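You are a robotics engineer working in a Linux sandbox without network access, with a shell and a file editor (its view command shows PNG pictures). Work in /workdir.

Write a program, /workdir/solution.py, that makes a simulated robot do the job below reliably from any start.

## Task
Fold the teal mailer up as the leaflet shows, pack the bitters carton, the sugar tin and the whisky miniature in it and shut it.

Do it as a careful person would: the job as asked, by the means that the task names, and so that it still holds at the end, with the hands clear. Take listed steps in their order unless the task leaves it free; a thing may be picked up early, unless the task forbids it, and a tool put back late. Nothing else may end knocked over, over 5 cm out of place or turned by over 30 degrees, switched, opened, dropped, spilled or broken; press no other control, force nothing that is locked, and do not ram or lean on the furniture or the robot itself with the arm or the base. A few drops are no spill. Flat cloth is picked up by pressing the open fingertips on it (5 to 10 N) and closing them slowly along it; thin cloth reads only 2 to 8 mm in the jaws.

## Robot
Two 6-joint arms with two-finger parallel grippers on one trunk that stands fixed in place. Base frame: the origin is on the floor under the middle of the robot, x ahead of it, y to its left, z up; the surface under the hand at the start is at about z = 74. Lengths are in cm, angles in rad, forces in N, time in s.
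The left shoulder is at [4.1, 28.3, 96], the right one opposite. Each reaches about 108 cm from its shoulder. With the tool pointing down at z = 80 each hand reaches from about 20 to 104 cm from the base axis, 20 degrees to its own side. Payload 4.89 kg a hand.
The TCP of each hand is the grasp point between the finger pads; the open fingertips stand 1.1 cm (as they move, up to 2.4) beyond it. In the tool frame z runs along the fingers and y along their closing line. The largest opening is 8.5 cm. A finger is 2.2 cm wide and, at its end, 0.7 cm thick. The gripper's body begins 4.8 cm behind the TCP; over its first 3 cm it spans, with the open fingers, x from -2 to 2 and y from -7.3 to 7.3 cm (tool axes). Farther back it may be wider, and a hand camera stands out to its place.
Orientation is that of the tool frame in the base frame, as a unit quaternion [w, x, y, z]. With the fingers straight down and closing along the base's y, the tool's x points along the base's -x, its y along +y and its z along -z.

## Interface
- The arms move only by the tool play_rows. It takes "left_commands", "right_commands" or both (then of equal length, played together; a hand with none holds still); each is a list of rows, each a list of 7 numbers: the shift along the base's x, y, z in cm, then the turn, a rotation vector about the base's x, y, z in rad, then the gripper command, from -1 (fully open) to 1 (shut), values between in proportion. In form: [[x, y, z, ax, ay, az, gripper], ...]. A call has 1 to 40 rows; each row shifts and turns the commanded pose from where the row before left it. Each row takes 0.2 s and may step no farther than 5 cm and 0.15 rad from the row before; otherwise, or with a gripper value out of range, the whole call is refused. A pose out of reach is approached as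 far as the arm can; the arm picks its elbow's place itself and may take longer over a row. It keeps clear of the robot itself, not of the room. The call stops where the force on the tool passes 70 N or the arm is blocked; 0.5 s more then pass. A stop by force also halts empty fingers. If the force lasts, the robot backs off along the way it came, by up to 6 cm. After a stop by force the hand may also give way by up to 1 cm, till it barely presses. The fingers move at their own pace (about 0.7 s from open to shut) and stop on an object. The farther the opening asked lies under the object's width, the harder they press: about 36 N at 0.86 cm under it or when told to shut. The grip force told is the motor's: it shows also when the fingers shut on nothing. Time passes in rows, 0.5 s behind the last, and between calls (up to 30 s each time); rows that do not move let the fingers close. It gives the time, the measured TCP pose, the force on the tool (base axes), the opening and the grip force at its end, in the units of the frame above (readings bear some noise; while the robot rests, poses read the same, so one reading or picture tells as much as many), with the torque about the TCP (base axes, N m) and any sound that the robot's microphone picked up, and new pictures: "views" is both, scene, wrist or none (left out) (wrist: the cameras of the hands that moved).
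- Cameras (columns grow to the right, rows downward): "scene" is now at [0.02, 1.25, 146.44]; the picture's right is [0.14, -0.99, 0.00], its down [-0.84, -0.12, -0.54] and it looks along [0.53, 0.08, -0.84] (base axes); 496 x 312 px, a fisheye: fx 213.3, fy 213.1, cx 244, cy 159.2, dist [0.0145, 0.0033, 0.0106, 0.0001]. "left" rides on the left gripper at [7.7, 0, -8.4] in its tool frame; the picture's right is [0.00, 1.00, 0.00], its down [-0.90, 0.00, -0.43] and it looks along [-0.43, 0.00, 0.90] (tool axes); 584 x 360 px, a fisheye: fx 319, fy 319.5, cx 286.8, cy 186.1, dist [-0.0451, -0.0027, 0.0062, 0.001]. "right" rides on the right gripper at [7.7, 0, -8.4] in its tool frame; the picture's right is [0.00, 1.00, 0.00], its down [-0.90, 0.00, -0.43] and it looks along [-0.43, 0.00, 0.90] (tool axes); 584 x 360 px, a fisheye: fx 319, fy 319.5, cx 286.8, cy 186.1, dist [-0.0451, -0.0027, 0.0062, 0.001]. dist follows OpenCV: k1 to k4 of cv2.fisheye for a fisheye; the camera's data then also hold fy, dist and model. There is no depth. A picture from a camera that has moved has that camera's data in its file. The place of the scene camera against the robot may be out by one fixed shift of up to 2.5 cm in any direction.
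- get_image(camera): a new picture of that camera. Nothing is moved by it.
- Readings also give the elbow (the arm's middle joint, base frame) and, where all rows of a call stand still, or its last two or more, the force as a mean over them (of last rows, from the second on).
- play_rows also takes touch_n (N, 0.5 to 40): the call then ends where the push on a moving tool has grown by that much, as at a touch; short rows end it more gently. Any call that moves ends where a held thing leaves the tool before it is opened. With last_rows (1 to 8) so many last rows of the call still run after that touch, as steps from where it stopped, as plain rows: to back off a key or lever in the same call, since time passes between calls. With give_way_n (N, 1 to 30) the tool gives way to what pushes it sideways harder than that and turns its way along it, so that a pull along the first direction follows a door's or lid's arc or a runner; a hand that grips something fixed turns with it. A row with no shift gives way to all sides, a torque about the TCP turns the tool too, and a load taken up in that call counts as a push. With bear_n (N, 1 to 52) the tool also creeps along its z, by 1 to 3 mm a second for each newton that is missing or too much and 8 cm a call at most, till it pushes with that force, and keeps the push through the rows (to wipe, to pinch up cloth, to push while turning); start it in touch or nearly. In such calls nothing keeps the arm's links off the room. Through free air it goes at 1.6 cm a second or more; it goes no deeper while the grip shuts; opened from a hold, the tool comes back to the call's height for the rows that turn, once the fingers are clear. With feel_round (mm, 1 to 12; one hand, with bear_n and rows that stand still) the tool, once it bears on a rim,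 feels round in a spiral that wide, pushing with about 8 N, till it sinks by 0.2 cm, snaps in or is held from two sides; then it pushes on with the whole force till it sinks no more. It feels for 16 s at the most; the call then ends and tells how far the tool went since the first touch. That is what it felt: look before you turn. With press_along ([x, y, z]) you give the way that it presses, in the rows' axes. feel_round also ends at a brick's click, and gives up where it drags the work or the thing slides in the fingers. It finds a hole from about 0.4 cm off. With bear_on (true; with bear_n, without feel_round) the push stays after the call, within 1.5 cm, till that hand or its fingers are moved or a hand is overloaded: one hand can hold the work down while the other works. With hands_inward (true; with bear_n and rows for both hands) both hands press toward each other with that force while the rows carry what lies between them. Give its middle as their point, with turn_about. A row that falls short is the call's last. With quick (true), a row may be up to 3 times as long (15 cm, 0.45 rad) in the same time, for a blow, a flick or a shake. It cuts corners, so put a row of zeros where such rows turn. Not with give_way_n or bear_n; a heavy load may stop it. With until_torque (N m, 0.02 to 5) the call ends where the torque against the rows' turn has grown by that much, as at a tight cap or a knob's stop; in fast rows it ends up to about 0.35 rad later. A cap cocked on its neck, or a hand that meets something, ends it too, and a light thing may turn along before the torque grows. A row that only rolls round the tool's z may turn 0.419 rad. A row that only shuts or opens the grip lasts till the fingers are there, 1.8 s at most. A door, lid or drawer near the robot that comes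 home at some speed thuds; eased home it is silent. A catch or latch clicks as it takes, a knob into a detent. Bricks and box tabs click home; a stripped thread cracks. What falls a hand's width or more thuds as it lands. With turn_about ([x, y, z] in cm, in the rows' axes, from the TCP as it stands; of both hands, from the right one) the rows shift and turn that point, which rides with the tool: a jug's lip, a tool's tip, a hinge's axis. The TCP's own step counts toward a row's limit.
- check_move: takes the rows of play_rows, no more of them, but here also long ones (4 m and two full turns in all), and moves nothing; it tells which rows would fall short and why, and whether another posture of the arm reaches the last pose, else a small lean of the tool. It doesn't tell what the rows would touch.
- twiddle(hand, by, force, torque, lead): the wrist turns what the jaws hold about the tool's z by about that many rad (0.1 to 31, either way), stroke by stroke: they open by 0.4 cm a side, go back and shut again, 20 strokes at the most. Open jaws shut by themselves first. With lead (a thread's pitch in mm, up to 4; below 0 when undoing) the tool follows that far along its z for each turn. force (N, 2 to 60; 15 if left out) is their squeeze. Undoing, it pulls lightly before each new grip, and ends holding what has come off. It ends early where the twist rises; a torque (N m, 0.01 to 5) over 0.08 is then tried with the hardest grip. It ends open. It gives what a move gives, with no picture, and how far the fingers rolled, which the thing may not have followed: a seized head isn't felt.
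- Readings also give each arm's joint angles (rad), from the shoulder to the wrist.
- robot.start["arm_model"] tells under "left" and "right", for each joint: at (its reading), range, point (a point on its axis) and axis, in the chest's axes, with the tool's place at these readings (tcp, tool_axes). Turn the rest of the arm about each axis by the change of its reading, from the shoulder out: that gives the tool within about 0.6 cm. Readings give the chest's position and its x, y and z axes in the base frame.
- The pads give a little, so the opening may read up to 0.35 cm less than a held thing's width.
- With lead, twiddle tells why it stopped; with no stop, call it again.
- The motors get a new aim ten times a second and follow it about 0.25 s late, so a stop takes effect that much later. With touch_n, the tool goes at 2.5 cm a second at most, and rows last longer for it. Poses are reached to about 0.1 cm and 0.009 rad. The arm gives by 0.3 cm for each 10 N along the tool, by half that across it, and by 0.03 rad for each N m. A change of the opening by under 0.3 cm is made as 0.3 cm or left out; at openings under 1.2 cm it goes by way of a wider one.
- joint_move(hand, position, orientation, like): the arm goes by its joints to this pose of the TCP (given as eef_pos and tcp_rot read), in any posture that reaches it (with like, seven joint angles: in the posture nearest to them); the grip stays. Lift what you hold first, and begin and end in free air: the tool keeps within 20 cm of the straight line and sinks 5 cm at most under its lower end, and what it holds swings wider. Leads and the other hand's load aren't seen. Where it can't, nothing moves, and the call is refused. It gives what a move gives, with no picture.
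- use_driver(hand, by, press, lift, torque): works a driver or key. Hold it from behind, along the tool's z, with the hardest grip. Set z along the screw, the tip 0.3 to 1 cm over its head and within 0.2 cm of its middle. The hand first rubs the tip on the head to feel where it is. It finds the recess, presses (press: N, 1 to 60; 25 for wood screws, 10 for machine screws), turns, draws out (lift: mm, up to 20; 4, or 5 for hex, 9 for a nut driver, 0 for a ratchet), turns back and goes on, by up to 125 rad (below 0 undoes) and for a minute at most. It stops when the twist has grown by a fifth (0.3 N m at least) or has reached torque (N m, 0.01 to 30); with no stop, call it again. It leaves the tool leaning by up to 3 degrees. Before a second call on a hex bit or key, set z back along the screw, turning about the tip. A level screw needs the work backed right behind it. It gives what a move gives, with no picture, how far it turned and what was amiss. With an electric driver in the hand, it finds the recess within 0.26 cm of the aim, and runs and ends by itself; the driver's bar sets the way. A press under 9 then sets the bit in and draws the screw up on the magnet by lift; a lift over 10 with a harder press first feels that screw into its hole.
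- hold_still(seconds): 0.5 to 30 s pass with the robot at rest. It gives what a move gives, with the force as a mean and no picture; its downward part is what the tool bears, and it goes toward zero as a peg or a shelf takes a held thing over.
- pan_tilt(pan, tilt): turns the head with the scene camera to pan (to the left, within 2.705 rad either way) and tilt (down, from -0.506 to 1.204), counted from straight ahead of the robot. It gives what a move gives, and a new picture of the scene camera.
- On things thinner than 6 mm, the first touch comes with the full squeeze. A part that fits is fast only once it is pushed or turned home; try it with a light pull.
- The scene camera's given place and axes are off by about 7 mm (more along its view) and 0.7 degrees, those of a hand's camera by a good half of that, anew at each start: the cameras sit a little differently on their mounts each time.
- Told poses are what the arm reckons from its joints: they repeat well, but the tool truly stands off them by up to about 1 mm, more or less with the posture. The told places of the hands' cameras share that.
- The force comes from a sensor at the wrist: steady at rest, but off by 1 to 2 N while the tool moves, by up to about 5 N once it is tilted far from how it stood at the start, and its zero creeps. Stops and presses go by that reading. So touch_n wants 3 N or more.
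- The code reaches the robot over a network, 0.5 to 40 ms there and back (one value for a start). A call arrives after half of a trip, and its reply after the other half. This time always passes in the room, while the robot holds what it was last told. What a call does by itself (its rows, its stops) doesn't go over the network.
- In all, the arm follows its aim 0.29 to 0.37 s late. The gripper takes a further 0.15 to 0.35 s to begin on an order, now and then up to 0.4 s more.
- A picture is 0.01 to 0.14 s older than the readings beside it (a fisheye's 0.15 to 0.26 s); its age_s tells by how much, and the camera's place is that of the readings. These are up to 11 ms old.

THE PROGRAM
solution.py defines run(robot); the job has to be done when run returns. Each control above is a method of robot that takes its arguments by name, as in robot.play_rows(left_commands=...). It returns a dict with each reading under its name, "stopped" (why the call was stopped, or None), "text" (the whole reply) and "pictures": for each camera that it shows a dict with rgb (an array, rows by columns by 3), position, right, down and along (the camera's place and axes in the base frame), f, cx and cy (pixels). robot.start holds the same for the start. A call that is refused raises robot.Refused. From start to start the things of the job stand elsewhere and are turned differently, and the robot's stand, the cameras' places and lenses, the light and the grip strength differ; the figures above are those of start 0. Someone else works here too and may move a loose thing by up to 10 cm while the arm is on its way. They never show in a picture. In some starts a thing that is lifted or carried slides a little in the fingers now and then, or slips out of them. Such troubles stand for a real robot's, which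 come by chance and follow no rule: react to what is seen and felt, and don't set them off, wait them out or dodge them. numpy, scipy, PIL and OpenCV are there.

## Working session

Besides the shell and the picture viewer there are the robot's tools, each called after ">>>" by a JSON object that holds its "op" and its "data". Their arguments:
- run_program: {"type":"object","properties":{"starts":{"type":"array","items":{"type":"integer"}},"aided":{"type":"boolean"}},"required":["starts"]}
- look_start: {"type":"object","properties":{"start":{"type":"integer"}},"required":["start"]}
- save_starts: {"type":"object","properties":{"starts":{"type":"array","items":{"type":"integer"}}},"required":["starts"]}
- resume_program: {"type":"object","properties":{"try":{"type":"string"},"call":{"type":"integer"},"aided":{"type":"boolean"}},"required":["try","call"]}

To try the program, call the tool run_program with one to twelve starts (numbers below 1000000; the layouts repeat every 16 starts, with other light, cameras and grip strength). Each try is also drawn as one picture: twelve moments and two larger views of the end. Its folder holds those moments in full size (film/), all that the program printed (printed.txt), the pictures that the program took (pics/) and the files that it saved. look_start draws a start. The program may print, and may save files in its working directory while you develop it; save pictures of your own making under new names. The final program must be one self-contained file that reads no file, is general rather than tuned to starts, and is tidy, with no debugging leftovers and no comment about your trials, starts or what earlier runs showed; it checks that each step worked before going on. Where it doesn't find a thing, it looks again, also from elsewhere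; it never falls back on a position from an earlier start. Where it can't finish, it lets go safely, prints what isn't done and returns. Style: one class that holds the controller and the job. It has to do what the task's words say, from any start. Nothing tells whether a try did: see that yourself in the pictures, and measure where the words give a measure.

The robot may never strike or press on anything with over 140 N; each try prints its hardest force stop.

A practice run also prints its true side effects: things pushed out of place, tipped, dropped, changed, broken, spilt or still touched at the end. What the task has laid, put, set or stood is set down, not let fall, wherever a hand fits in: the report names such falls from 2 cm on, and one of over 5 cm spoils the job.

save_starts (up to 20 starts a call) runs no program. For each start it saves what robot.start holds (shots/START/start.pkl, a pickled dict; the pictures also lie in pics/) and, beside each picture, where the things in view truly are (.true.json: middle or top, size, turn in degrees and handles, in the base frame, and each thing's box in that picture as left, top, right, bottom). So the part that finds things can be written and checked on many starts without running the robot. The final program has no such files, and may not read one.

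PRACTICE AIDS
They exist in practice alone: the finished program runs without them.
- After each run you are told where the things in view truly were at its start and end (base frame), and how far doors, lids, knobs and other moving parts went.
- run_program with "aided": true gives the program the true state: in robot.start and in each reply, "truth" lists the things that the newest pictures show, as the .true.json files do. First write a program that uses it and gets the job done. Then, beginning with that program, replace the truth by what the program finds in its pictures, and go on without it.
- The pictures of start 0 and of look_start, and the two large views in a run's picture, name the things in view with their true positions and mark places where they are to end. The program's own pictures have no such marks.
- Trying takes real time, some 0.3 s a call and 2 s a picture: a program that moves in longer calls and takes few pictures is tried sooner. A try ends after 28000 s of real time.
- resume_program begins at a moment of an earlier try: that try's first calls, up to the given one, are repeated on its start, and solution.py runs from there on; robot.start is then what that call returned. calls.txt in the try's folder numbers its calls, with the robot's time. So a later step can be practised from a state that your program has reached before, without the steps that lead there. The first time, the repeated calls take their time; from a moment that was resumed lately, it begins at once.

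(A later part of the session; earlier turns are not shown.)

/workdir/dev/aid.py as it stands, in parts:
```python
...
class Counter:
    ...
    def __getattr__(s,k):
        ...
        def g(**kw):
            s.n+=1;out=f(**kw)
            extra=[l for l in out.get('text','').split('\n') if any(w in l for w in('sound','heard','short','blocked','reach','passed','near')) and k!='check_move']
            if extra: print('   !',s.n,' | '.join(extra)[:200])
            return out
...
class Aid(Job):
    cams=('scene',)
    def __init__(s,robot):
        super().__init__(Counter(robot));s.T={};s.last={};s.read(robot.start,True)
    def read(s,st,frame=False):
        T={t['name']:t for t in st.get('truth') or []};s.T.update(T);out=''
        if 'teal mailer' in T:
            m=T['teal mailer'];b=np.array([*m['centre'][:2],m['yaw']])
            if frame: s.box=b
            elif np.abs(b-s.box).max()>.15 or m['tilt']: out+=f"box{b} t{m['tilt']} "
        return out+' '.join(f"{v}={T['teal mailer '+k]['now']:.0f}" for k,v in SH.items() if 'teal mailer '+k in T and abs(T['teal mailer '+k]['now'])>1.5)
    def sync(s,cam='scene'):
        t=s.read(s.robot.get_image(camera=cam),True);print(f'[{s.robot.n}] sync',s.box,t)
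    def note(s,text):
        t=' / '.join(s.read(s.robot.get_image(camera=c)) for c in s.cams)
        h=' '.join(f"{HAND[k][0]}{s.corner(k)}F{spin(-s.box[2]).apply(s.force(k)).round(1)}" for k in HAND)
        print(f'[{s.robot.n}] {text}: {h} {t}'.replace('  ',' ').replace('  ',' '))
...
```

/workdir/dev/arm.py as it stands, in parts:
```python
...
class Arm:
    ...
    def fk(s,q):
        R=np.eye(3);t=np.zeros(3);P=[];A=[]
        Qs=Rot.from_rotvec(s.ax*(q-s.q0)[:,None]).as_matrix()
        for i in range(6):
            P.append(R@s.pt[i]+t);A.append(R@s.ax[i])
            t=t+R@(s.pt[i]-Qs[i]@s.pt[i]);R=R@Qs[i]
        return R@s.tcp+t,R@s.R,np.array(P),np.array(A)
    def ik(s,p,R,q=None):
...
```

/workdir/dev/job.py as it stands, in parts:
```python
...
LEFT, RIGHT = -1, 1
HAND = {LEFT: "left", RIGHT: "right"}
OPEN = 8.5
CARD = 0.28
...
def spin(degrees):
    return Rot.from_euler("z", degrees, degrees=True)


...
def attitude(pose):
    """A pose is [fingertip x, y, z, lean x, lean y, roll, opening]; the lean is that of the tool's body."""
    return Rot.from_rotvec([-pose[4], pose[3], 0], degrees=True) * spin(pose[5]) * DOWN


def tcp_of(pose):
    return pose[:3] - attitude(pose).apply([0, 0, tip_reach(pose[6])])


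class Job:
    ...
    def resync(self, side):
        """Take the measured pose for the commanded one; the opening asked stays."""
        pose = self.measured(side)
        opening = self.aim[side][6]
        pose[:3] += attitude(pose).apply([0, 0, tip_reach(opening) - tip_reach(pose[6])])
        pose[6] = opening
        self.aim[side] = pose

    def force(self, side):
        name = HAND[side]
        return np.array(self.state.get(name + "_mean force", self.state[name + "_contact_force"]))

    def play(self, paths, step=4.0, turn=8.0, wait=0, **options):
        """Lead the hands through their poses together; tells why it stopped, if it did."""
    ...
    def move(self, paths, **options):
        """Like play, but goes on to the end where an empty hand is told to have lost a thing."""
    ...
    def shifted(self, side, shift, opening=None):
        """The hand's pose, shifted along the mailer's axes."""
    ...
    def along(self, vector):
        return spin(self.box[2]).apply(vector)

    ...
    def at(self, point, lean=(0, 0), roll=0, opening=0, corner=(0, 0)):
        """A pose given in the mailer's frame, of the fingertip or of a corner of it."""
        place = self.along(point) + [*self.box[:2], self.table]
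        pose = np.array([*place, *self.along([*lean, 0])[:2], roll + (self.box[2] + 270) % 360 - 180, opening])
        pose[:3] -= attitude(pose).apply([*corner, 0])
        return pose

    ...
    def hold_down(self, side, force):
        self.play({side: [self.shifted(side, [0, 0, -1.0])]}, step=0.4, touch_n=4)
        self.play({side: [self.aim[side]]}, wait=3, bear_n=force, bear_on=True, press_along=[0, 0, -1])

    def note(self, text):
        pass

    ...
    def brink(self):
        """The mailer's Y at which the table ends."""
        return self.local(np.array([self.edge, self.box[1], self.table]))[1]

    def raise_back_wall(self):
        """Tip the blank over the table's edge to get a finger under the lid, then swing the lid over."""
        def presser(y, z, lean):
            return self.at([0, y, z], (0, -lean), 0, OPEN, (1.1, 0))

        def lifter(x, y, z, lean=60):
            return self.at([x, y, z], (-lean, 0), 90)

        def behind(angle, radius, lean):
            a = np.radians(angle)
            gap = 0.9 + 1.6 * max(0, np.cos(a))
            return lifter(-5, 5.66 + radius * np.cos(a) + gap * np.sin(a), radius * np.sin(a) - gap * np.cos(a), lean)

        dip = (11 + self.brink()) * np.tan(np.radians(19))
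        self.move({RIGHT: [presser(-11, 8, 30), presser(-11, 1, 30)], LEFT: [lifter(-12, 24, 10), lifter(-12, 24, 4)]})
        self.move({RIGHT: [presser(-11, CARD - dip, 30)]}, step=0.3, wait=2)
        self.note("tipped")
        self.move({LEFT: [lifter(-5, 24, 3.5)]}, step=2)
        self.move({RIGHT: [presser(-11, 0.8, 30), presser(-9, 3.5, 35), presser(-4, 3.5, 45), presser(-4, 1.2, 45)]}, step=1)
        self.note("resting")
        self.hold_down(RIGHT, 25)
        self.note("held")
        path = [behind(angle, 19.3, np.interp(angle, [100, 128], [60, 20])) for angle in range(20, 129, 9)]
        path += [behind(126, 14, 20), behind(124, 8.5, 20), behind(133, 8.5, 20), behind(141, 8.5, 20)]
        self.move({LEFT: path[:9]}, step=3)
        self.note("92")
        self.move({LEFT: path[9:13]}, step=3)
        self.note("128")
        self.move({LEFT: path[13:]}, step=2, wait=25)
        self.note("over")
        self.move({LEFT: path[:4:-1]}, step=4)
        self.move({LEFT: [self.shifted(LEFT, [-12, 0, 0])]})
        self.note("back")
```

View /workdir/tmp/all.png

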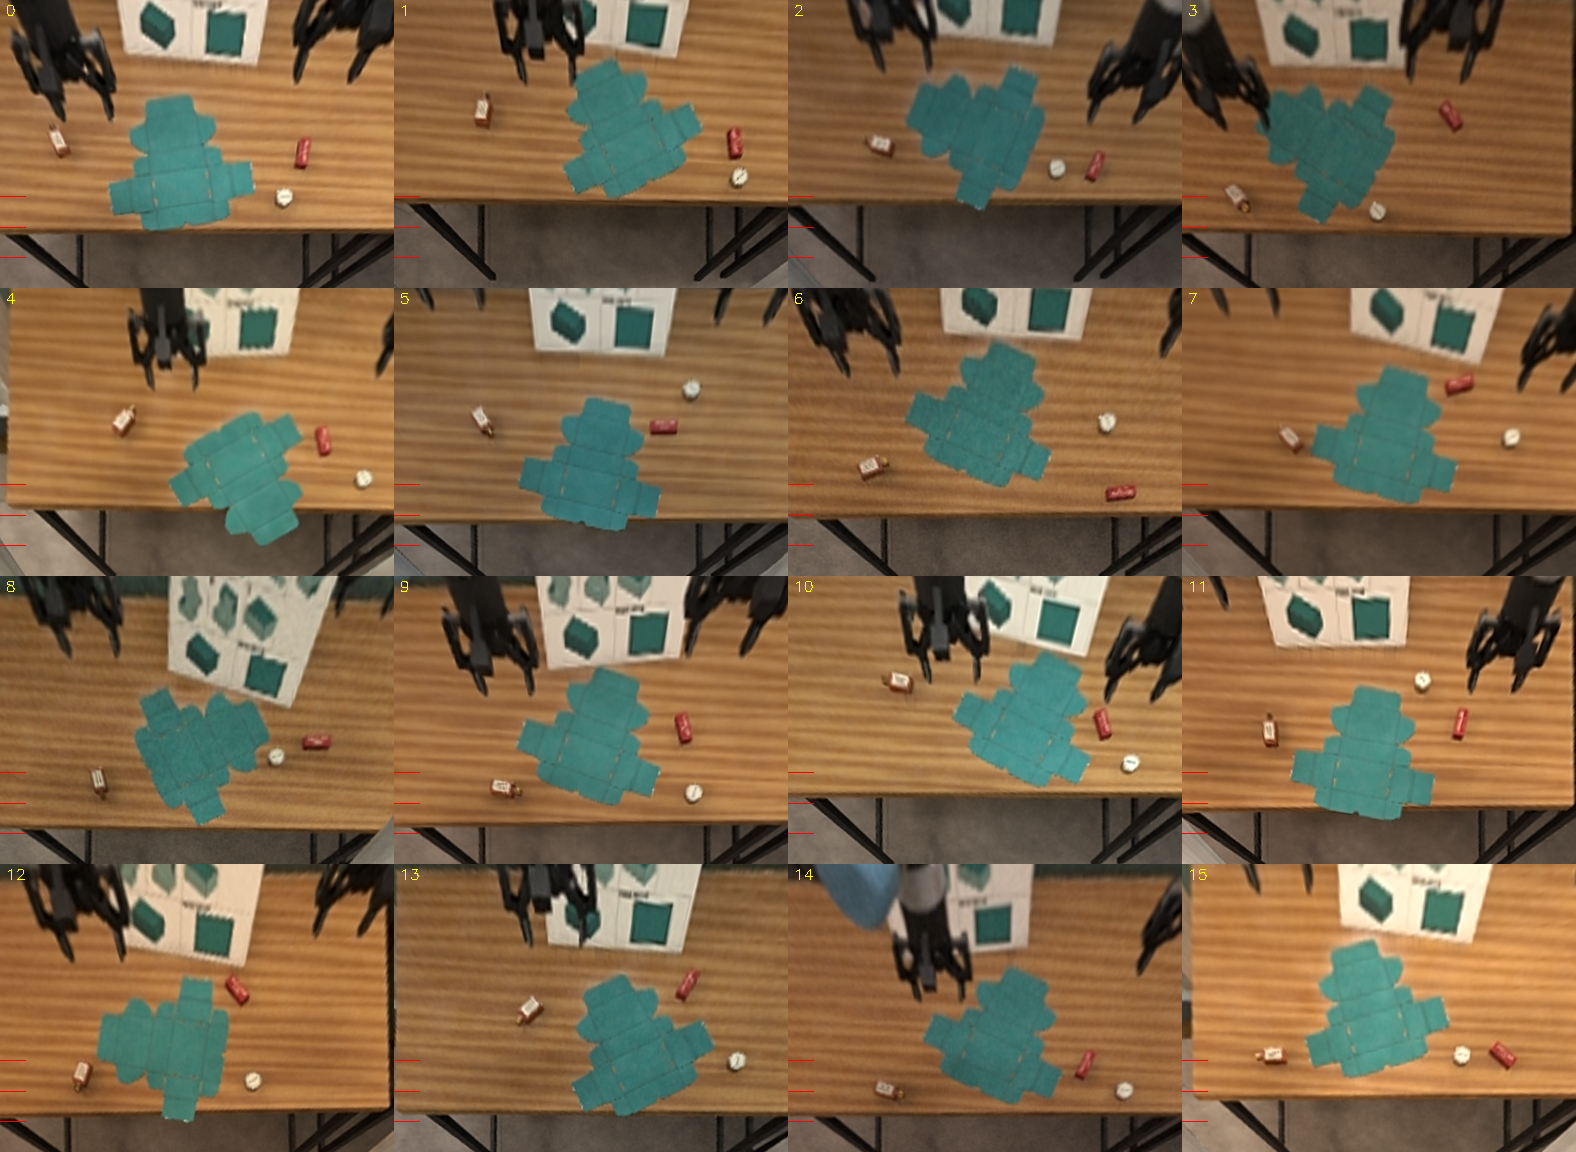

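```bash
cd /workdir && cat > tmp/reach.py <<'EOF'
import sys; sys.path.insert(0,'/workdir/dev')
import numpy as np
from job import *
from arm import Arm
np.set_printoptions(precision=2,suppress=True,linewidth=200)
a=Arm('left');print(a.rng.T)
for yb in (-10,10):
  for edge in (42,58):
    q=None
    for ang in (15,60,100,143):
        A=np.radians(ang);Y=5.66+13*np.cos(A);z=74+13*np.sin(A)+2
        p=np.array([edge+8+Y,yb+9,z,0,80,180-ang,3.])
        if q is None:
            for t in np.linspace(0,1,8):
                pp=p.copy();pp[4:6]*=t;q,e=a.ik(tcp_of(pp),attitude(pp).as_matrix(),q)
        q,e=a.ik(tcp_of(p),attitude(p).as_matrix(),q);P=a.fk(q)[2]
        print(yb,edge,ang,q,round(e,1),P[2:5].round(0).tolist())
EOF
python3 tmp/reach.py
```

```text
[[-2.97 -1.66  0.03 -1.15 -2.97 -3.05]
 [ 2.97  1.95  2.86  4.76  2.97  3.05]]
-10 42 15 [0.05 1.06 1.65 3.01 0.18 3.19] 0.0 [[43.0, 39.0, 117.0], [59.0, 38.0, 81.0], [59.0, 26.0, 81.0]]
-10 42 60 [0.06 0.84 1.88 3.06 0.18 2.43] 0.0 [[38.0, 39.0, 124.0], [53.0, 38.0, 89.0], [53.0, 26.0, 89.0]]
-10 42 100 [0.07 0.74 2.13 3.26 0.19 1.79] 0.0 [[35.0, 39.0, 127.0], [45.0, 38.0, 90.0], [44.0, 26.0, 90.0]]
-10 42 143 [0.09 0.88 2.29 3.62 0.19 1.11] 0.0 [[38.0, 38.0, 123.0], [37.0, 39.0, 84.0], [36.0, 26.0, 84.0]]
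-10 58 15 [0.04 1.27 1.05 2.57 0.18 3.13] 0.0 [[47.0, 40.0, 108.0], [75.0, 38.0, 82.0], [75.0, 26.0, 82.0]]
-10 58 60 [0.05 1.03 1.36 2.65 0.18 2.36] 0.0 [[42.0, 40.0, 118.0], [69.0, 38.0, 89.0], [68.0, 26.0, 89.0]]
-10 58 100 [0.05 0.88 1.67 2.85 0.18 1.7 ] 0.0 [[39.0, 40.0, 123.0], [61.0, 38.0, 90.0], [60.0, 26.0, 90.0]]
-10 58 143 [0.06 0.91 1.89 3.14 0.19 0.99] 0.0 [[39.0, 39.0, 122.0], [53.0, 38.0, 85.0], [52.0, 26.0, 85.0]]
10 42 15 [-0.27  0.86  1.65  1.53  0.32  1.87] 0.0 [[37.0, 50.0, 124.0], [60.0, 56.0, 92.0], [63.0, 44.0, 92.0]]
10 42 60 [-0.3   0.62  1.84  1.43  0.34  1.04] 0.0 [[30.0, 48.0, 131.0], [53.0, 56.0, 100.0], [57.0, 44.0, 100.0]]
10 42 100 [-0.35  0.45  2.08  1.43  0.39  0.27] 0.0 [[23.0, 48.0, 134.0], [45.0, 56.0, 102.0], [49.0, 44.0, 102.0]]
10 42 143 [-0.43  0.46  2.31  1.6   0.46 -0.56] 0.0 [[23.0, 49.0, 134.0], [36.0, 55.0, 98.0], [42.0, 44.0, 98.0]]
10 58 15 [-0.21  1.13  1.04  1.3   0.27  1.99] 0.0 [[44.0, 49.0, 114.0], [75.0, 56.0, 92.0], [78.0, 44.0, 92.0]]
10 58 60 [-0.23  0.89  1.3   1.28  0.29  1.16] 0.0 [[38.0, 49.0, 123.0], [69.0, 56.0, 100.0], [72.0, 44.0, 100.0]]
10 58 100 [-0.26  0.71  1.61  1.34  0.31  0.4 ] 0.0 [[33.0, 48.0, 128.0], [61.0, 56.0, 102.0], [64.0, 44.0, 102.0]]
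10 58 143 [-0.3   0.67  1.87  1.5   0.35 -0.42] 0.0 [[31.0, 49.0, 129.0], [53.0, 56.0, 97.0], [56.0, 44.0, 97.0]]
```

```bash
cd /workdir
python3 - <<'EOF'
s=open('/workdir/dev/job.py').read()
s=s[:s.index('    def raise_back_wall')]
s+='''    def raise_back_wall(self):
        """Tip the blank over the table's edge to get a finger under the lid, then swing the lid over."""
        def presser(y, z, lean):
            return self.at([2.5, y, z], (0, -lean), 0, OPEN, (1.1, 0))

        def fork(point, angle=0):
            opening = np.interp(angle, [20, 80], [OPEN, 3])
            bearing = np.interp(angle, [20, 70], [20, 0])
            lean = -62 * np.array([np.cos(np.radians(bearing)), np.sin(np.radians(bearing))])
            return self.at(point, lean, bearing - 0.85 * angle, opening, (0, opening / 2))

        def behind(angle):
            a = np.radians(angle)
            gap = 0.3 + 0.9 * max(0, np.cos(a))
            return fork([-5.6, 5.66 + 20 * np.cos(a) + gap * np.sin(a), 20 * np.sin(a) - gap * np.cos(a)], angle)

        dip = (11 + self.brink()) * np.tan(np.radians(16))
        self.move({RIGHT: [presser(-11, 8, 30), presser(-11, 1, 30)], LEFT: [fork([-14, 25.5, 10]), fork([-14, 25.5, 2.2])]})
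        self.move({RIGHT: [presser(-11, CARD - dip, 30)]}, step=0.3, wait=2)
        self.note("tipped")
        self.move({LEFT: [fork([-5.6, 25.5, 2.2])]}, step=2)
        self.note("under")
        self.move({RIGHT: [presser(-11, 0.8, 30), presser(-9, 2.5, 35), presser(-4, 2.5, 45), presser(-4, 1.2, 45)]}, step=1)
        self.note("resting")
        self.hold_down(RIGHT, 25)
        self.note("held")
        path = [behind(angle) for angle in np.linspace(12, 138, 15)]
        self.move({LEFT: path[:4]}, step=3)
        self.note("39")
        self.move({LEFT: path[4:10]}, step=3)
        self.note("93")
        self.move({LEFT: path[10:]}, step=2, wait=25)
        self.note("over")
        self.move({LEFT: path[:6:-1]}, step=4)
        self.move({LEFT: [self.shifted(LEFT, [-10, 0, 5])]})
        self.note("back")
'''
open('/workdir/dev/job.py','w').write(s)
EOF
```

```text
(no output)
```

>>> {"op": "resume_program", "data": {"try": "014_start0", "call": 6, "aided": true}}

```text
start 0: the program ran to its end; ended at 40 s after 19 calls; force stops 0; side effects: wj gift is still touched; picture: runs/017_start0/film.png
truly, at the start (base frame, cm): teal mailer middle [60.6, 5.2, 74.1], turned -81.0 degrees; bitters carton middle [70.7, -33.0, 74.9], turned -9.0 degrees; teal mailer inside top [61.0, 5.3, 74.3], turned -81.0 degrees; sugar tin middle [56.6, -27.0, 74.9], turned -95.0 degrees; whisky miniature middle [75.1, 43.9, 75.0], turned 24.0 degrees; teal mailer left inner wall middle [57.7, 24.7, 74.1], turned to 0.0 degrees (shut 90.0, open 0.0); teal mailer left wall top middle [58.2, 21.2, 74.1], turned to 0.0 degrees (shut 90.0, open 0.0); teal mailer left front ear middle [50.2, 15.3, 74.1], turned to -0.0 degrees (shut 90.0, open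 0.0); teal mailer left outer wall middle [58.8, 17.7, 74.1], turned to -0.0 degrees (shut 90.0, open 0.0); teal mailer left back ear middle [67.6, 17.9, 74.1], turned to 0.0 degrees (shut 90.0, open 0.0); teal mailer front wall middle [51.9, 3.9, 74.1], turned to 0.0 degrees (shut 90.0, open 0.0); teal mailer right inner wall middle [63.6, -14.3, 74.1], turned to 0.0 degrees (shut 90.0, open 0.0); teal mailer right front ear middle [53.7, -7.5, 74.1], turned to -0.0 degrees (shut 90.0, open 0.0); teal mailer right wall top middle [63.0, -10.8, 74.1], turned to 0.0 degrees (shut 90.0, open 0.0); teal mailer back wall middle [69.4, 6.5, 74.1], turned to -0.0 degrees (shut 90.0, open 0.0); teal mailer right outer wall middle [62.5, -7.2, 74.1], turned to -0.0 degrees (shut 90.0, open 0.0)
truly, at the end (base frame, cm): teal mailer middle [56.0, 2.9, 74.1], turned -90.0 degrees; bitters carton middle [70.7, -33.0, 74.9], turned -9.0 degrees; teal mailer inside top [56.4, 2.9, 74.3], turned -90.0 degrees; sugar tin middle [56.6, -27.0, 74.9], turned -95.0 degrees; whisky miniature middle [75.1, 43.9, 75.0], turned 24.0 degrees; teal mailer front wall middle [47.1, 3.0, 74.2], turned to 1.3 degrees (shut 90.0, open 0.0); teal mailer right front ear middle [47.1, -8.5, 74.2], turned to 0.1 degrees (shut 90.0, open 0.0); teal mailer back wall middle [62.6, 2.8, 77.3], turned to 73.1 degrees (shut 90.0, open 0.0); teal mailer right outer wall middle [55.9, -9.7, 74.2], turned to 0.1 degrees (shut 90.0, open 0.0); teal mailer right back ear middle [62.5, -8.7, 77.1], turned to -0.0 degrees (shut 90.0, open 0.0); teal mailer right wall top middle [55.9, -13.3, 74.2], turned to -0.1 degrees (shut 90.0, open 0.0); teal mailer left front ear middle [47.3, 14.5, 74.2], turned to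 0.0 degrees (shut 90.0, open 0.0); teal mailer left outer wall middle [56.1, 15.5, 74.2], turned to 0.0 degrees (shut 90.0, open 0.0); teal mailer left lid wing middle [65.1, 13.4, 85.7], turned to 0.0 degrees (shut 90.0, open 0.0); teal mailer lid middle [65.0, 2.8, 85.7], turned to 1.3 degrees (shut 90.0, open 0.0); teal mailer left back ear middle [62.6, 14.3, 77.1], turned to 0.0 degrees (shut 90.0, open 0.0)
truly, parts that move: teal mailer left inner wall turns from 90 (shut) to 0 (open) degrees: 0 at the start, 0 to 0.1 on the way, 0.1 at the end; teal mailer left wall top turns from 90 (shut) to 0 (open) degrees: 0 at the start, -0.1 to 0 on the way, -0.1 at the end; teal mailer left front ear turns from 90 (shut) to 0 (open) degrees: -0 at the start, -0 to -0 on the way, 0 at the end; teal mailer left outer wall turns from 90 (shut) to 0 (open) degrees: -0 at the start, -0 to 0.1 on the way, 0 at the end; teal mailer left back ear turns from 90 (shut) to 0 (open) degrees: 0 at the start, 0 to 0 on the way, 0 at the end; teal mailer front wall turns from 90 (shut) to 0 (open) degrees: 0 at the start, -3.6 to 2.8 on the way, 1.3 at the end; teal mailer right inner wall turns from 90 (shut) to 0 (open) degrees: 0 at the start, 0 to 0.1 on the way, 0.1 at the end; teal mailer right front ear turns from 90 (shut) to 0 (open) degrees: -0 at the start, -0 to 0.1 on the way, 0.1 at the end
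[3] tipped: l[-12.11 26.21 5.95]F[-0.9 -2.9 -0.9] r[ 2.45 -9.97 0.05]F[1.4 0.1 2.6] box[ 55.8 2.9 -90. ] t11 F=-4
[5] under: l[-3.78 26.26 5.95]F[-1.6 -2.6 -0.6] r[ 2.45 -9.99 0.05]F[-0. -0.4 2.4] box[ 55.8 2.9 -90. ] t11 F=-4
[7] resting: l[-3.74 26.24 5.96]F[-1.3 -2.7 -1. ] r[ 2.5 -3.14 2.04]F[ 2. -1.2 0. ] box[ 55.9 2.9 -90. ] t6 
[10] held: l[-3.75 26.21 5.98]F[-1.8 -2.9 -1.6] r[ 2.52 -3.1 1.01]F[ 3.5 0.3 19.2] B=8 Lid=5
[12] 39: l[-3.96 20.39 14.34]F[-1.2 -2.6 -2.1] r[ 2.52 -3.09 1.01]F[ 4.5 0.1 25.1] box[ 56. 2.9 -91. ] t0 B=32 Lid=11
[14] 93: l[-5.49 3.49 20.23]F[-0.7 -1.6 -0.9] r[ 2.52 -3.09 1.01]F[ 4.1 -0.3 25.7] box[ 56. 2.9 -91. ] t0 B=87 Lid=10
[16] over: l[ -6.01 -10.04 13.36]F[-0.8 4. 8.6] r[ 2.5 -3.13 1.02]F[ 4. -1.1 24.3] B=133 Lid=6
[19] back: l[-15.27 9.9 24.84]F[-0.6 -3.1 -0.3] r[ 2.49 -3.11 1.01]F[ 4.4 -2.2 25.4] B=73
```

```bash
cd /workdir
cat >> dev/job.py <<'EOF'

    def raise_front_wall(self):
        """Catch the overhanging front wall from below and fold it well past upright."""
        lean = 28

        def pusher(angle, off=0.0):
            a, t = np.radians([angle, lean])
            out = np.array([0, -np.cos(a), np.sin(a)])
            inward = np.array([0, np.sin(t), -np.cos(t)]) if angle < 90 - lean else -out
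            point = np.array([-5, -5.66 - off, 0]) + 6.42 * out + 1.5 * inward
            return self.at(point, (0, -lean), 0, 0, (-1.1, 0))

        def presser(y, z, lean):
            return self.at([3.5, y, z], (0, -lean), 0, OPEN)

        self.move({RIGHT: [self.shifted(RIGHT, [0, 0, 2]), presser(2.3, 3, 5), presser(2.3, 1.2, 5)],
                   LEFT: [self.at([-16, -12, 20], (-20, -10)), self.at([-8, -15, 6], (0, -lean)), pusher(-3, 2)]})
        self.hold_down(RIGHT, 25)
        self.note("held")
        path = [pusher(angle) for angle in np.linspace(-3, 145, 20)]
        self.move({LEFT: path}, step=0.7, wait=2)
        self.note("over")
        self.robot.hold_still(seconds=8)
        self.move({LEFT: path[:7:-1]}, step=2)
        self.move({LEFT: [self.shifted(LEFT, [-3, -2, 6])]})
        self.note("back")

    def hold_base(self, side):
        """Press the base down from one side, out of the other hand's way."""
        def presser(z):
            return self.at([4 * side, -0.5, z], (15 * side, 0), -90 * side, 3.5)

        self.move({side: [presser(10), presser(1.3)]})
        self.hold_down(side, 25)

    def swing_in(self, side, hinge, facing, height, leans, radius=3.4, peak=155):
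        """Lead a fingertip round an upright hinge, so that it folds the flap on it far inward."""
        path = []
        for angle in np.linspace(-12, peak, 14):
            a = np.radians(angle)
            out = np.array([side * np.cos(a), facing * np.sin(a)])
            behind = np.array([side * np.sin(a), -facing * np.cos(a)])
            lean = [np.interp(angle, [0, 90, 150], leans[axis]) for axis in (0, 1)]
            place = np.array(hinge) + radius * out + 1.25 * behind
            path.append(self.at([*place, height], (side * lean[0], lean[1]), -90 * side))
        return path

    def fold_ears(self, side, back=73, front=84):
        self.move({side: [self.at([side * 22, 0, 14], (side * 30, 0), -90 * side)]})
        self.hold_base(-side)
        height = 2.0
        for facing, wall, leans in ((-1, back, ([35, 25, 15], [5, -15, -28])), (1, front, ([15, 15, 15], [-10, 0, 5]))):
            hinge = (side * 8.98, -facing * (5.66 + height / np.tan(np.radians(wall))))
            path = self.swing_in(side, hinge, facing, height, leans)
            start = path[0].copy()
            start[:3] += self.along([side * 5, 0, 3])
            self.move({side: [self.at([side * 19, 0, 7], (side * 30, 0), -90 * side), start, path[0]]})
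            self.move({side: path}, step=1)
            self.note("ear over")
            self.robot.hold_still(seconds=6)
            self.move({side: path[:4:-1]}, step=2)
            self.note("ear back")
EOF
cat > solution.py <<'EOF'
import sys; sys.path.insert(0,'/workdir/dev')
from aid import *
def run(robot):
    j=Aid(robot)
    j.cams=('scene','right')
    j.raise_front_wall()
    j.move({RIGHT:[j.shifted(RIGHT,[0,0,10])]})
    j.sync()
    j.fold_ears(RIGHT)
EOF
```

```text
(no output)
```

>>> {"op": "resume_program", "data": {"try": "017_start0", "call": 25, "aided": true}}

```text
start 0: the program ran to its end; ended at 113 s after 35 calls; force stops 0; side effects: wj gift is still touched; picture: runs/018_start0/film.png
truly, at the start (base frame, cm): teal mailer middle [60.6, 5.2, 74.1], turned -81.0 degrees; bitters carton middle [70.7, -33.0, 74.9], turned -9.0 degrees; teal mailer inside top [61.0, 5.3, 74.3], turned -81.0 degrees; sugar tin middle [56.6, -27.0, 74.9], turned -95.0 degrees; whisky miniature middle [75.1, 43.9, 75.0], turned 24.0 degrees; teal mailer left inner wall middle [57.7, 24.7, 74.1], turned to 0.0 degrees (shut 90.0, open 0.0); teal mailer left wall top middle [58.2, 21.2, 74.1], turned to 0.0 degrees (shut 90.0, open 0.0); teal mailer left front ear middle [50.2, 15.3, 74.1], turned to -0.0 degrees (shut 90.0, open 0.0); teal mailer left outer wall middle [58.8, 17.7, 74.1], turned to -0.0 degrees (shut 90.0, open 0.0); teal mailer left back ear middle [67.6, 17.9, 74.1], turned to 0.0 degrees (shut 90.0, open 0.0); teal mailer front wall middle [51.9, 3.9, 74.1], turned to 0.0 degrees (shut 90.0, open 0.0); teal mailer right inner wall middle [63.6, -14.3, 74.1], turned to 0.0 degrees (shut 90.0, open 0.0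); teal mailer right front ear middle [53.7, -7.5, 74.1], turned to -0.0 degrees (shut 90.0, open 0.0); teal mailer right wall top middle [63.0, -10.8, 74.1], turned to 0.0 degrees (shut 90.0, open 0.0); teal mailer back wall middle [69.4, 6.5, 74.1], turned to -0.0 degrees (shut 90.0, open 0.0); teal mailer right outer wall middle [62.5, -7.2, 74.1], turned to -0.0 degrees (shut 90.0, open 0.0)
truly, at the end (base frame, cm): teal mailer middle [56.3, 3.1, 74.1], turned -89.0 degrees; bitters carton middle [70.7, -33.0, 74.9], turned -9.0 degrees; teal mailer inside top [56.7, 3.1, 74.3], turned -89.0 degrees; sugar tin middle [56.6, -27.0, 74.9], turned -95.0 degrees; whisky miniature middle [75.1, 43.9, 75.0], turned 24.0 degrees; teal mailer right front ear middle [52.4, -6.0, 77.8], turned to 88.3 degrees (shut 90.0, open 0.0); teal mailer right outer wall middle [56.5, -9.5, 74.2], turned to 0.0 degrees (shut 90.0, open 0.0); teal mailer right wall top middle [56.5, -13.1, 74.2], turned to -0.1 degrees (shut 90.0, open 0.0); teal mailer front wall middle [49.9, 3.0, 77.3], turned to 74.9 degrees (shut 90.0, open 0.0); teal mailer left outer wall middle [56.2, 15.7, 74.2], turned to 0.4 degrees (shut 90.0, open 0.0); teal mailer back wall middle [63.3, 3.1, 77.1], turned to 66.1 degrees (shut 90.0, open 0.0); teal mailer left front ear middle [49.7, 14.5, 77.1], turned to -0.9 degrees (shut 90.0, open 0.0); teal mailer right inner wall middle [56.6, -16.6, 74.2], turned to 0.1 degrees (shut 90.0, open 0.0); teal mailer right back ear middle [61.1, -6.3, 78.0], turned to 80.9 degrees (shut 90.0, open 0.0); teal mailer left back ear middle [63.1, 14.6, 77.0], turned to 0.0 degrees (shut 90.0, open 0.0); teal mailer left wall top middle [56.2, 19.3, 74.2], turned to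 -0.1 degrees (shut 90.0, open 0.0)
truly, parts that move: teal mailer left inner wall turns from 90 (shut) to 0 (open) degrees: 0 at the start, 0 to 0.1 on the way, 0.1 at the end; teal mailer left wall top turns from 90 (shut) to 0 (open) degrees: 0 at the start, -0.1 to 0 on the way, -0.1 at the end; teal mailer left front ear turns from 90 (shut) to 0 (open) degrees: -0 at the start, -14.4 to -0 on the way, -0.9 at the end; teal mailer left outer wall turns from 90 (shut) to 0 (open) degrees: -0 at the start, -0 to 0.5 on the way, 0.4 at the end; teal mailer left back ear turns from 90 (shut) to 0 (open) degrees: 0 at the start, 0 to 0 on the way, 0 at the end; teal mailer front wall turns from 90 (shut) to 0 (open) degrees: 0 at the start, -3.6 to 141.9 on the way, 74.9 at the end; teal mailer right inner wall turns from 90 (shut) to 0 (open) degrees: 0 at the start, 0 to 0.1 on the way, 0.1 at the end; teal mailer right front ear turns from 90 (shut) to 0 (open) degrees: -0 at the start, -14.4 to 150 on the way, 88.3 at the end
[5] held: l[ -5.03 -14.38 -2.07]F[-0.5 -0.7 -0.5] r[3.5 2.22 0.3 ]F[ 2.9 -4.2 19.8] B=73 / B=73
[8] over: l[-5.02 -2.75 2.72]F[-0.7 -8.1 7.2] r[3.44 2.29 0.31]F[ 2. -2.6 24.6] box[ 56.1 2.9 -91. ] t0 F=142 B=73 LFe=-13 RFe=-13 / box[ 56.1 2.9 -91. ] t0 F=142 B=73 LFe=-14 RFe=-14
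[13] back: l[ -8.08 -11.19 9.79]F[-0.4 -0.6 -0.3] r[3.42 2.34 0.3 ]F[ 1.4 -2.1 25. ] box[ 56.1 2.9 -91. ] t0 F=84 B=73 / box[ 56.1 2.9 -91. ] t0 F=84 B=73
[15] sync [ 56.1   2.9 -91. ] F=84 B=73
[23] ear over: l[-4.1 -0.32 0.47]F[-7.9 -0.5 24.9] r[6.54 3.64 2.36]F[11.9 -2.3 3.5] box[ 56.3 3.1 -89. ] t0 F=83 B=66 RBe=138 RW=18 / box[ 56.3 3.1 -89. ] t0 F=83 B=66 RBe=138 RW=18
[27] ear back: l[-4.09 -0.36 0.46]F[-4.4 -2.4 26. ] r[12.04 4.29 2.05]F[1.5 1.1 0.6] box[ 56.3 3.1 -89. ] t0 F=81 B=66 RBe=81 RW=18 / box[ 56.3 3.1 -89. ] t0 F=81 B=66 RBe=81 RW=18
[31] ear over: l[-4.08 -0.41 0.48]F[-9. -5.5 25.2] r[ 6.61 -3.18 2.23]F[10.9 3.3 1.1] box[ 56.3 3.1 -89. ] t0 F=75 B=66 RFe=150 RBe=81 / box[ 56.3 3.1 -89. ] t0 F=75 B=66 RFe=150 RBe=81
[35] ear back: l[-4.06 -0.34 0.46]F[-3.5 -2.9 24.6] r[12.04 -3.92 2.1 ]F[0.6 0.7 0.9] box[ 56.3 3.1 -89. ] t0 F=75 B=66 RFe=88 RBe=81 / box[ 56.3 3.1 -89. ] t0 F=75 B=66 RFe=88 RBe=81
```

View /workdir/runs/018_start0/film.png

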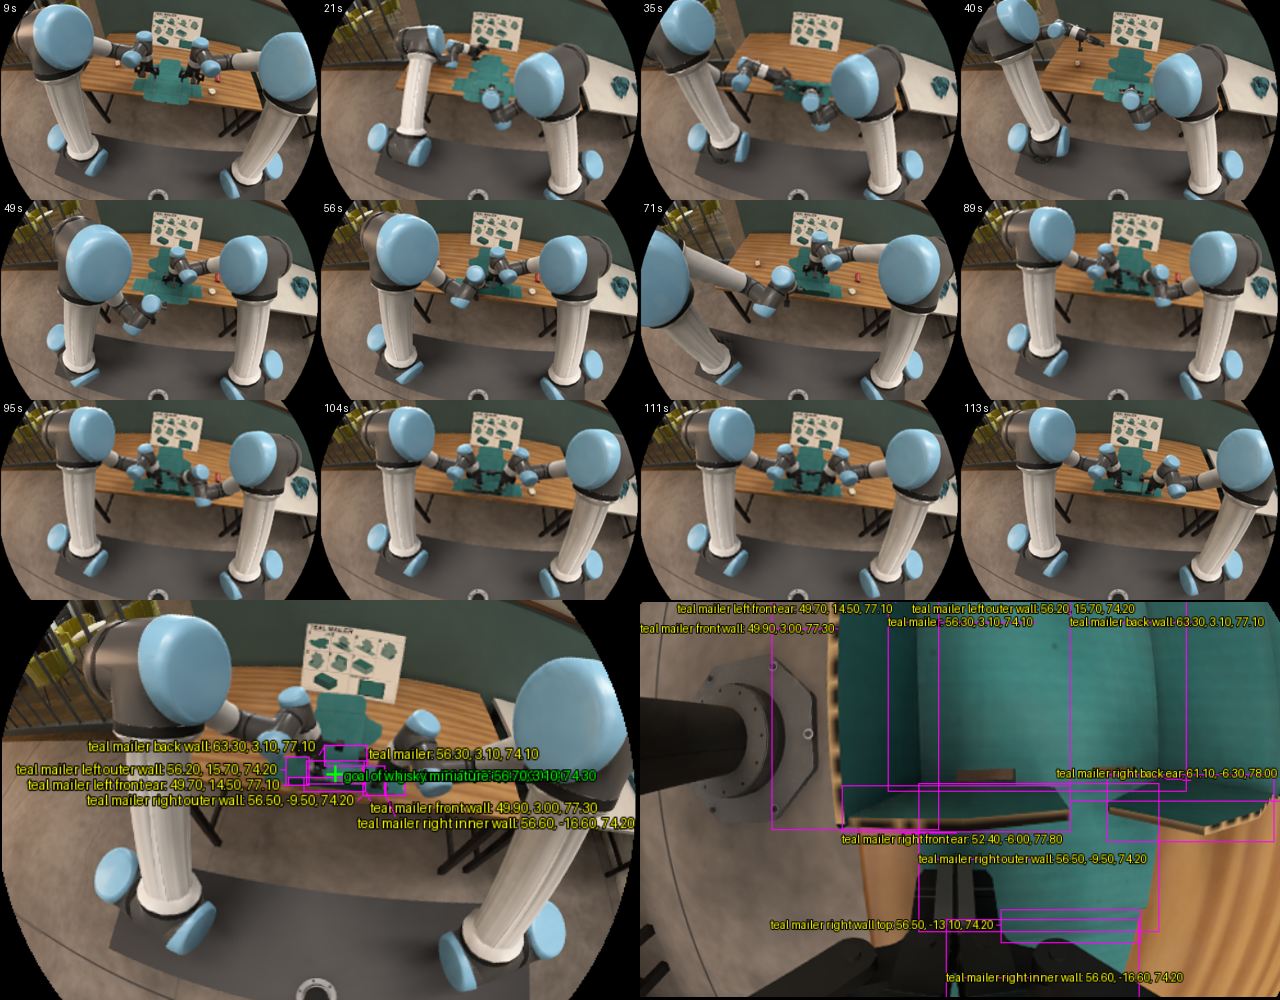

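```bash
cd /workdir
cat >> dev/job.py <<'EOF'

    def roll_side_wall(self, side):
        """Lift the side flap at its overhanging edge, roll it over the ears and squeeze its tabs home."""
        def rod(angle, y=-4.1):
            a = np.radians(angle)
            x, z = 9.33 + 11.2 * np.cos(a) + 1.3 * np.sin(a), 11.2 * np.sin(a) - 1.2 * np.cos(a)
            return self.at([side * x, y, z], (0, -42), 0, 0, (-1.1, 0))

        def jaws(inner, outer, y=-0.5, tilt=0):
            span = np.subtract(outer, inner)
            opening = np.linalg.norm(span)
            lean = np.degrees(np.arctan2(-span[1], span[0] + 1e-9))
            return self.at([side * inner[0], y, inner[1]], (side * lean, -tilt), 0, opening, (0, side * opening / 2))

        start = rod(-2, -8)
        self.move({side: [self.at([side * 21, -6, 14], (0, -20)), self.at([side * 21, -10, 6], (0, -42)), start, rod(-2)]})
        self.move({side: [rod(angle) for angle in np.linspace(5, 93, 9)]}, step=1.5)
        self.note("upright")
        over = [((8.0, 11.2), -3.5, 28), ((6.4, 10.1), -2, 14), ((5.4, 8.7), -0.5, 0)]
        self.move({side: [jaws(p, p, y, tilt) for p, y, tilt in over]}, step=0.7)
        self.note("over")
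        self.move({side: [jaws((5.4, 8.7), (x, 8.7)) for x in np.linspace(5.9, 11.8, 6)]}, wait=2)
        self.move({side: [jaws((5.4, 8.5), (11.2, 6.0)), jaws((5.0, 7.0), (9.8, 4.9))]}, step=0.4, wait=2)
        self.note("straddled")
        self.move({side: [jaws((5.0, 5.2), (9.6, 3.7)), jaws((5.6, 3.4), (9.55, 2.6))]}, step=0.3, wait=2)
        self.note("down")
        self.move({side: [jaws((7.0, 2.0), (9.5, 2.0))]}, step=0.2, wait=2)
        self.note("near")
        self.move({side: [jaws((8.0, 2.0), (9.5, 2.0))]}, step=0.2, wait=3)
        self.note("nearer")
        self.move({side: [jaws((8.75, 2.0), (9.25, 2.0))]}, step=0.2, wait=6)
        self.note("squeezed")
        self.move({side: [self.shifted(side, [0, 0, 0], 3.5)]}, wait=3)
        self.note("released")
        self.move({side: [self.shifted(side, [0, 0, 9])]})
        self.note("clear")
EOF
python3 - <<'EOF'
s=open('/workdir/dev/aid.py').read()
s=s.replace("""F{spin(-s.box[2]).apply(s.force(k)).round(1)}" for k in HAND)""","""F{spin(-s.box[2]).apply(s.force(k)).round(1)}w{s.state[HAND[k]+'_grip_width']:.1f}" for k in s.show)""")
s=s.replace("    cams=('scene',)\n","    cams=('scene',);show=(LEFT,RIGHT)\n")
s=s.replace("""t=' / '.join(s.read(s.robot.get_image(camera=c)) for c in s.cams)""","""t=s.read({'truth':[x for c in s.cams for x in s.robot.get_image(camera=c).get('truth') or []]})""")
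s=s.replace("('sound','heard','short','blocked','reach','passed','near')","('sound','heard','click','short','blocked','reach','passed','near')")
open('/workdir/dev/aid.py','w').write(s)
EOF
cat > solution.py <<'EOF'
import sys; sys.path.insert(0,'/workdir/dev')
from aid import *
def run(robot):
    j=Aid(robot)
    j.cams=('scene','right')
    j.move({RIGHT:[j.shifted(RIGHT,[6,0,8])]})
    j.resync(LEFT)
    j.play({LEFT:[j.shifted(LEFT,[0,-5.5*1.16,0])]},step=1.2,bear_n=22,press_along=[0,0,-1])
    j.play({LEFT:[j.aim[LEFT]]},wait=3,bear_n=25,bear_on=True,press_along=[0,0,-1])
    j.sync()
    j.roll_side_wall(RIGHT)
EOF
```

```text
(no output)
```

>>> {"op": "resume_program", "data": {"try": "018_start0", "call": 60, "aided": true}}

```text
start 0: the program ran to its end; ended at 151 s after 33 calls; force stops 0; side effects: wj gift is still touched; wj gift front is still touched; picture: runs/019_start0/film.png
truly, at the start (base frame, cm): teal mailer middle [60.6, 5.2, 74.1], turned -81.0 degrees; bitters carton middle [70.7, -33.0, 74.9], turned -9.0 degrees; teal mailer inside top [61.0, 5.3, 74.3], turned -81.0 degrees; sugar tin middle [56.6, -27.0, 74.9], turned -95.0 degrees; whisky miniature middle [75.1, 43.9, 75.0], turned 24.0 degrees; teal mailer left inner wall middle [57.7, 24.7, 74.1], turned to 0.0 degrees (shut 90.0, open 0.0); teal mailer left wall top middle [58.2, 21.2, 74.1], turned to 0.0 degrees (shut 90.0, open 0.0); teal mailer left front ear middle [50.2, 15.3, 74.1], turned to -0.0 degrees (shut 90.0, open 0.0); teal mailer left outer wall middle [58.8, 17.7, 74.1], turned to -0.0 degrees (shut 90.0, open 0.0); teal mailer left back ear middle [67.6, 17.9, 74.1], turned to 0.0 degrees (shut 90.0, open 0.0); teal mailer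 front wall middle [51.9, 3.9, 74.1], turned to 0.0 degrees (shut 90.0, open 0.0); teal mailer right inner wall middle [63.6, -14.3, 74.1], turned to 0.0 degrees (shut 90.0, open 0.0); teal mailer right front ear middle [53.7, -7.5, 74.1], turned to -0.0 degrees (shut 90.0, open 0.0); teal mailer right wall top middle [63.0, -10.8, 74.1], turned to 0.0 degrees (shut 90.0, open 0.0); teal mailer back wall middle [69.4, 6.5, 74.1], turned to -0.0 degrees (shut 90.0, open 0.0); teal mailer right outer wall middle [62.5, -7.2, 74.1], turned to -0.0 degrees (shut 90.0, open 0.0)
truly, at the end (base frame, cm): teal mailer middle [52.7, 2.5, 74.1], turned -87.0 degrees; bitters carton middle [70.7, -33.0, 74.9], turned -9.0 degrees; teal mailer inside top [53.1, 2.5, 74.3], turned -87.0 degrees; sugar tin middle [56.6, -27.0, 74.9], turned -95.0 degrees; whisky miniature middle [75.1, 43.9, 75.0], turned 24.0 degrees; teal mailer front wall middle [45.5, 2.1, 77.0], turned to 62.4 degrees (shut 90.0, open 0.0); teal mailer left front ear middle [44.9, 13.6, 76.9], turned to -0.9 degrees (shut 90.0, open 0.0); teal mailer left outer wall middle [52.0, 15.1, 74.2], turned to 0.2 degrees (shut 90.0, open 0.0); teal mailer right front ear middle [48.3, -6.8, 78.1], turned to 88.3 degrees (shut 90.0, open 0.0); teal mailer right back ear middle [57.9, -6.6, 78.0], turned to 80.5 degrees (shut 90.0, open 0.0); teal mailer right lid wing middle [63.3, -7.4, 85.3], turned to 18.4 degrees (shut 90.0, open 0.0); teal mailer back wall middle [59.7, 2.9, 77.1], turned to 65.1 degrees (shut 90.0, open 0.0); teal mailer left back ear middle [59.0, 14.4, 77.0], turned to 0.0 degrees (shut 90.0, open 0.0); teal mailer left wall top middle [51.8, 18.7, 74.2], turned to -0.1 degrees (shut 90.0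, open 0.0); teal mailer right outer wall middle [53.3, -10.1, 74.2], turned to 0.1 degrees (shut 90.0, open 0.0); teal mailer lid middle [63.4, 3.1, 85.0], turned to -0.7 degrees (shut 90.0, open 0.0)
truly, parts that move: teal mailer left inner wall turns from 90 (shut) to 0 (open) degrees: 0 at the start, 0 to 0.1 on the way, 0.1 at the end; teal mailer left wall top turns from 90 (shut) to 0 (open) degrees: 0 at the start, -0.1 to 0 on the way, -0.1 at the end; teal mailer left front ear turns from 90 (shut) to 0 (open) degrees: -0 at the start, -14.4 to -0 on the way, -0.9 at the end; teal mailer left outer wall turns from 90 (shut) to 0 (open) degrees: -0 at the start, -0 to 0.5 on the way, 0.2 at the end; teal mailer left back ear turns from 90 (shut) to 0 (open) degrees: 0 at the start, 0 to 0 on the way, 0 at the end; teal mailer front wall turns from 90 (shut) to 0 (open) degrees: 0 at the start, 0 to 141.9 on the way, 62.4 at the end; teal mailer right inner wall turns from 90 (shut) to 0 (open) degrees: 0 at the start, 0 to 0.1 on the way, -0 at the end; teal mailer right front ear turns from 90 (shut) to 0 (open) degrees: -0 at the start, -14.4 to 150 on the way, 88.3 at the end
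[4] sync [ 52.8   2.5 -87. ] F=61 B=65 RFe=88 RBe=80
[8] upright: l[-4.48 -2.9 0.4 ]F[-0.4 2.9 25.8]w3.9 r[10.07 -4.94 10.56]F[ 1.7 -0.2 0.4]w0.0 F=62 B=65 RFe=88 RBe=80
[11] over: l[-4.45 -2.82 0.44]F[-0.8 3.3 25.3]w3.9 r[ 5.38 -0.54 8.68]F[-0.2 -0.1 1.2]w0.0 F=63 B=65 RFe=88 RBe=80 RW=18
[15] straddled: l[-4.44 -2.88 0.42]F[-0.7 2.9 25.4]w3.9 r[ 7.45 -0.53 5.92]F[1.5 0.7 0.8]w5.2 F=62 B=65 RFe=88 RBe=80 RW=18
[18] down: l[-4.44 -2.89 0.42]F[-0.7 2.7 25.4]w3.9 r[ 7.67 -0.46 3.01]F[0.6 0.6 0.8]w4.2 F=62 B=65 RFe=88 RBe=80 RW=18
[21] near: l[-4.44 -2.9 0.42]F[-0.7 2.5 25.4]w3.9 r[ 8.29 -0.53 1.96]F[0.3 0.2 0.8]w2.4 F=62 B=65 RFe=88 RBe=80
[24] nearer: l[-4.44 -2.9 0.42]F[-0.8 2.5 25.4]w3.9 r[ 8.8 -0.5 1.97]F[0. 0.3 0.7]w1.5 F=62 B=65 RFe=88 RBe=80
[27] squeezed: l[-4.44 -2.9 0.42]F[-0.8 2.4 25.4]w3.9 r[ 9.01 -0.48 1.96]F[0. 0.4 0.6]w0.6 F=62 B=65 RFe=88 RBe=80
[30] released: l[-4.44 -2.91 0.42]F[-0.8 2.3 25.5]w3.9 r[ 9.01 -0.5 2.09]F[-0. 0.3 0.5]w3.5 F=62 B=65 RFe=88 RBe=80
[33] clear: l[-4.44 -2.91 0.42]F[-1.5 2.5 25.6]w3.9 r[ 9. -0.55 11.09]F[0.2 0.5 0.8]w3.5 F=62 B=65 RFe=88 RBe=80 RW=18
```

```bash
cd /workdir
cat > solution.py <<'EOF'
import sys; sys.path.insert(0,'/workdir/dev')
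from aid import *
def run(robot):
    j=Aid(robot);j.cams=('right',);j.show=(LEFT,)
    P=lambda y,z=5.0:j.at([-6.5,y,z],(0,0),0)
    inner=lambda a:P(-5.66-4.9/np.tan(np.radians(a))+1.24)
    j.move({LEFT:[P(-9,10),P(-3.5,9),P(-3.5)]},wait=3);j.note('zero')
    for a in (80,76,70,60):
        j.move({LEFT:[inner(a)]},step=.5,wait=3);j.note(f'out {a}')
        j.move({LEFT:[P(-3.5)]},step=.5,wait=2);j.note('  free')
    Q=lambda y,z=5.0:j.at([-6.5,y,z],(0,-10),0,0,(-1.1,0))
    outer=lambda a:Q(-5.66-4.9/np.tan(np.radians(a))-.14)
    j.move({LEFT:[P(-3.5,9),Q(-11,9),Q(-11)]},wait=3);j.note('zero')
    for a in (85,92,100,115):
        j.move({LEFT:[outer(a)]},step=.5,wait=3);j.note(f'in {a}')
        j.move({LEFT:[Q(-10)]},step=.7,wait=2);j.note('  free')
EOF
```

```text
(no output)
```

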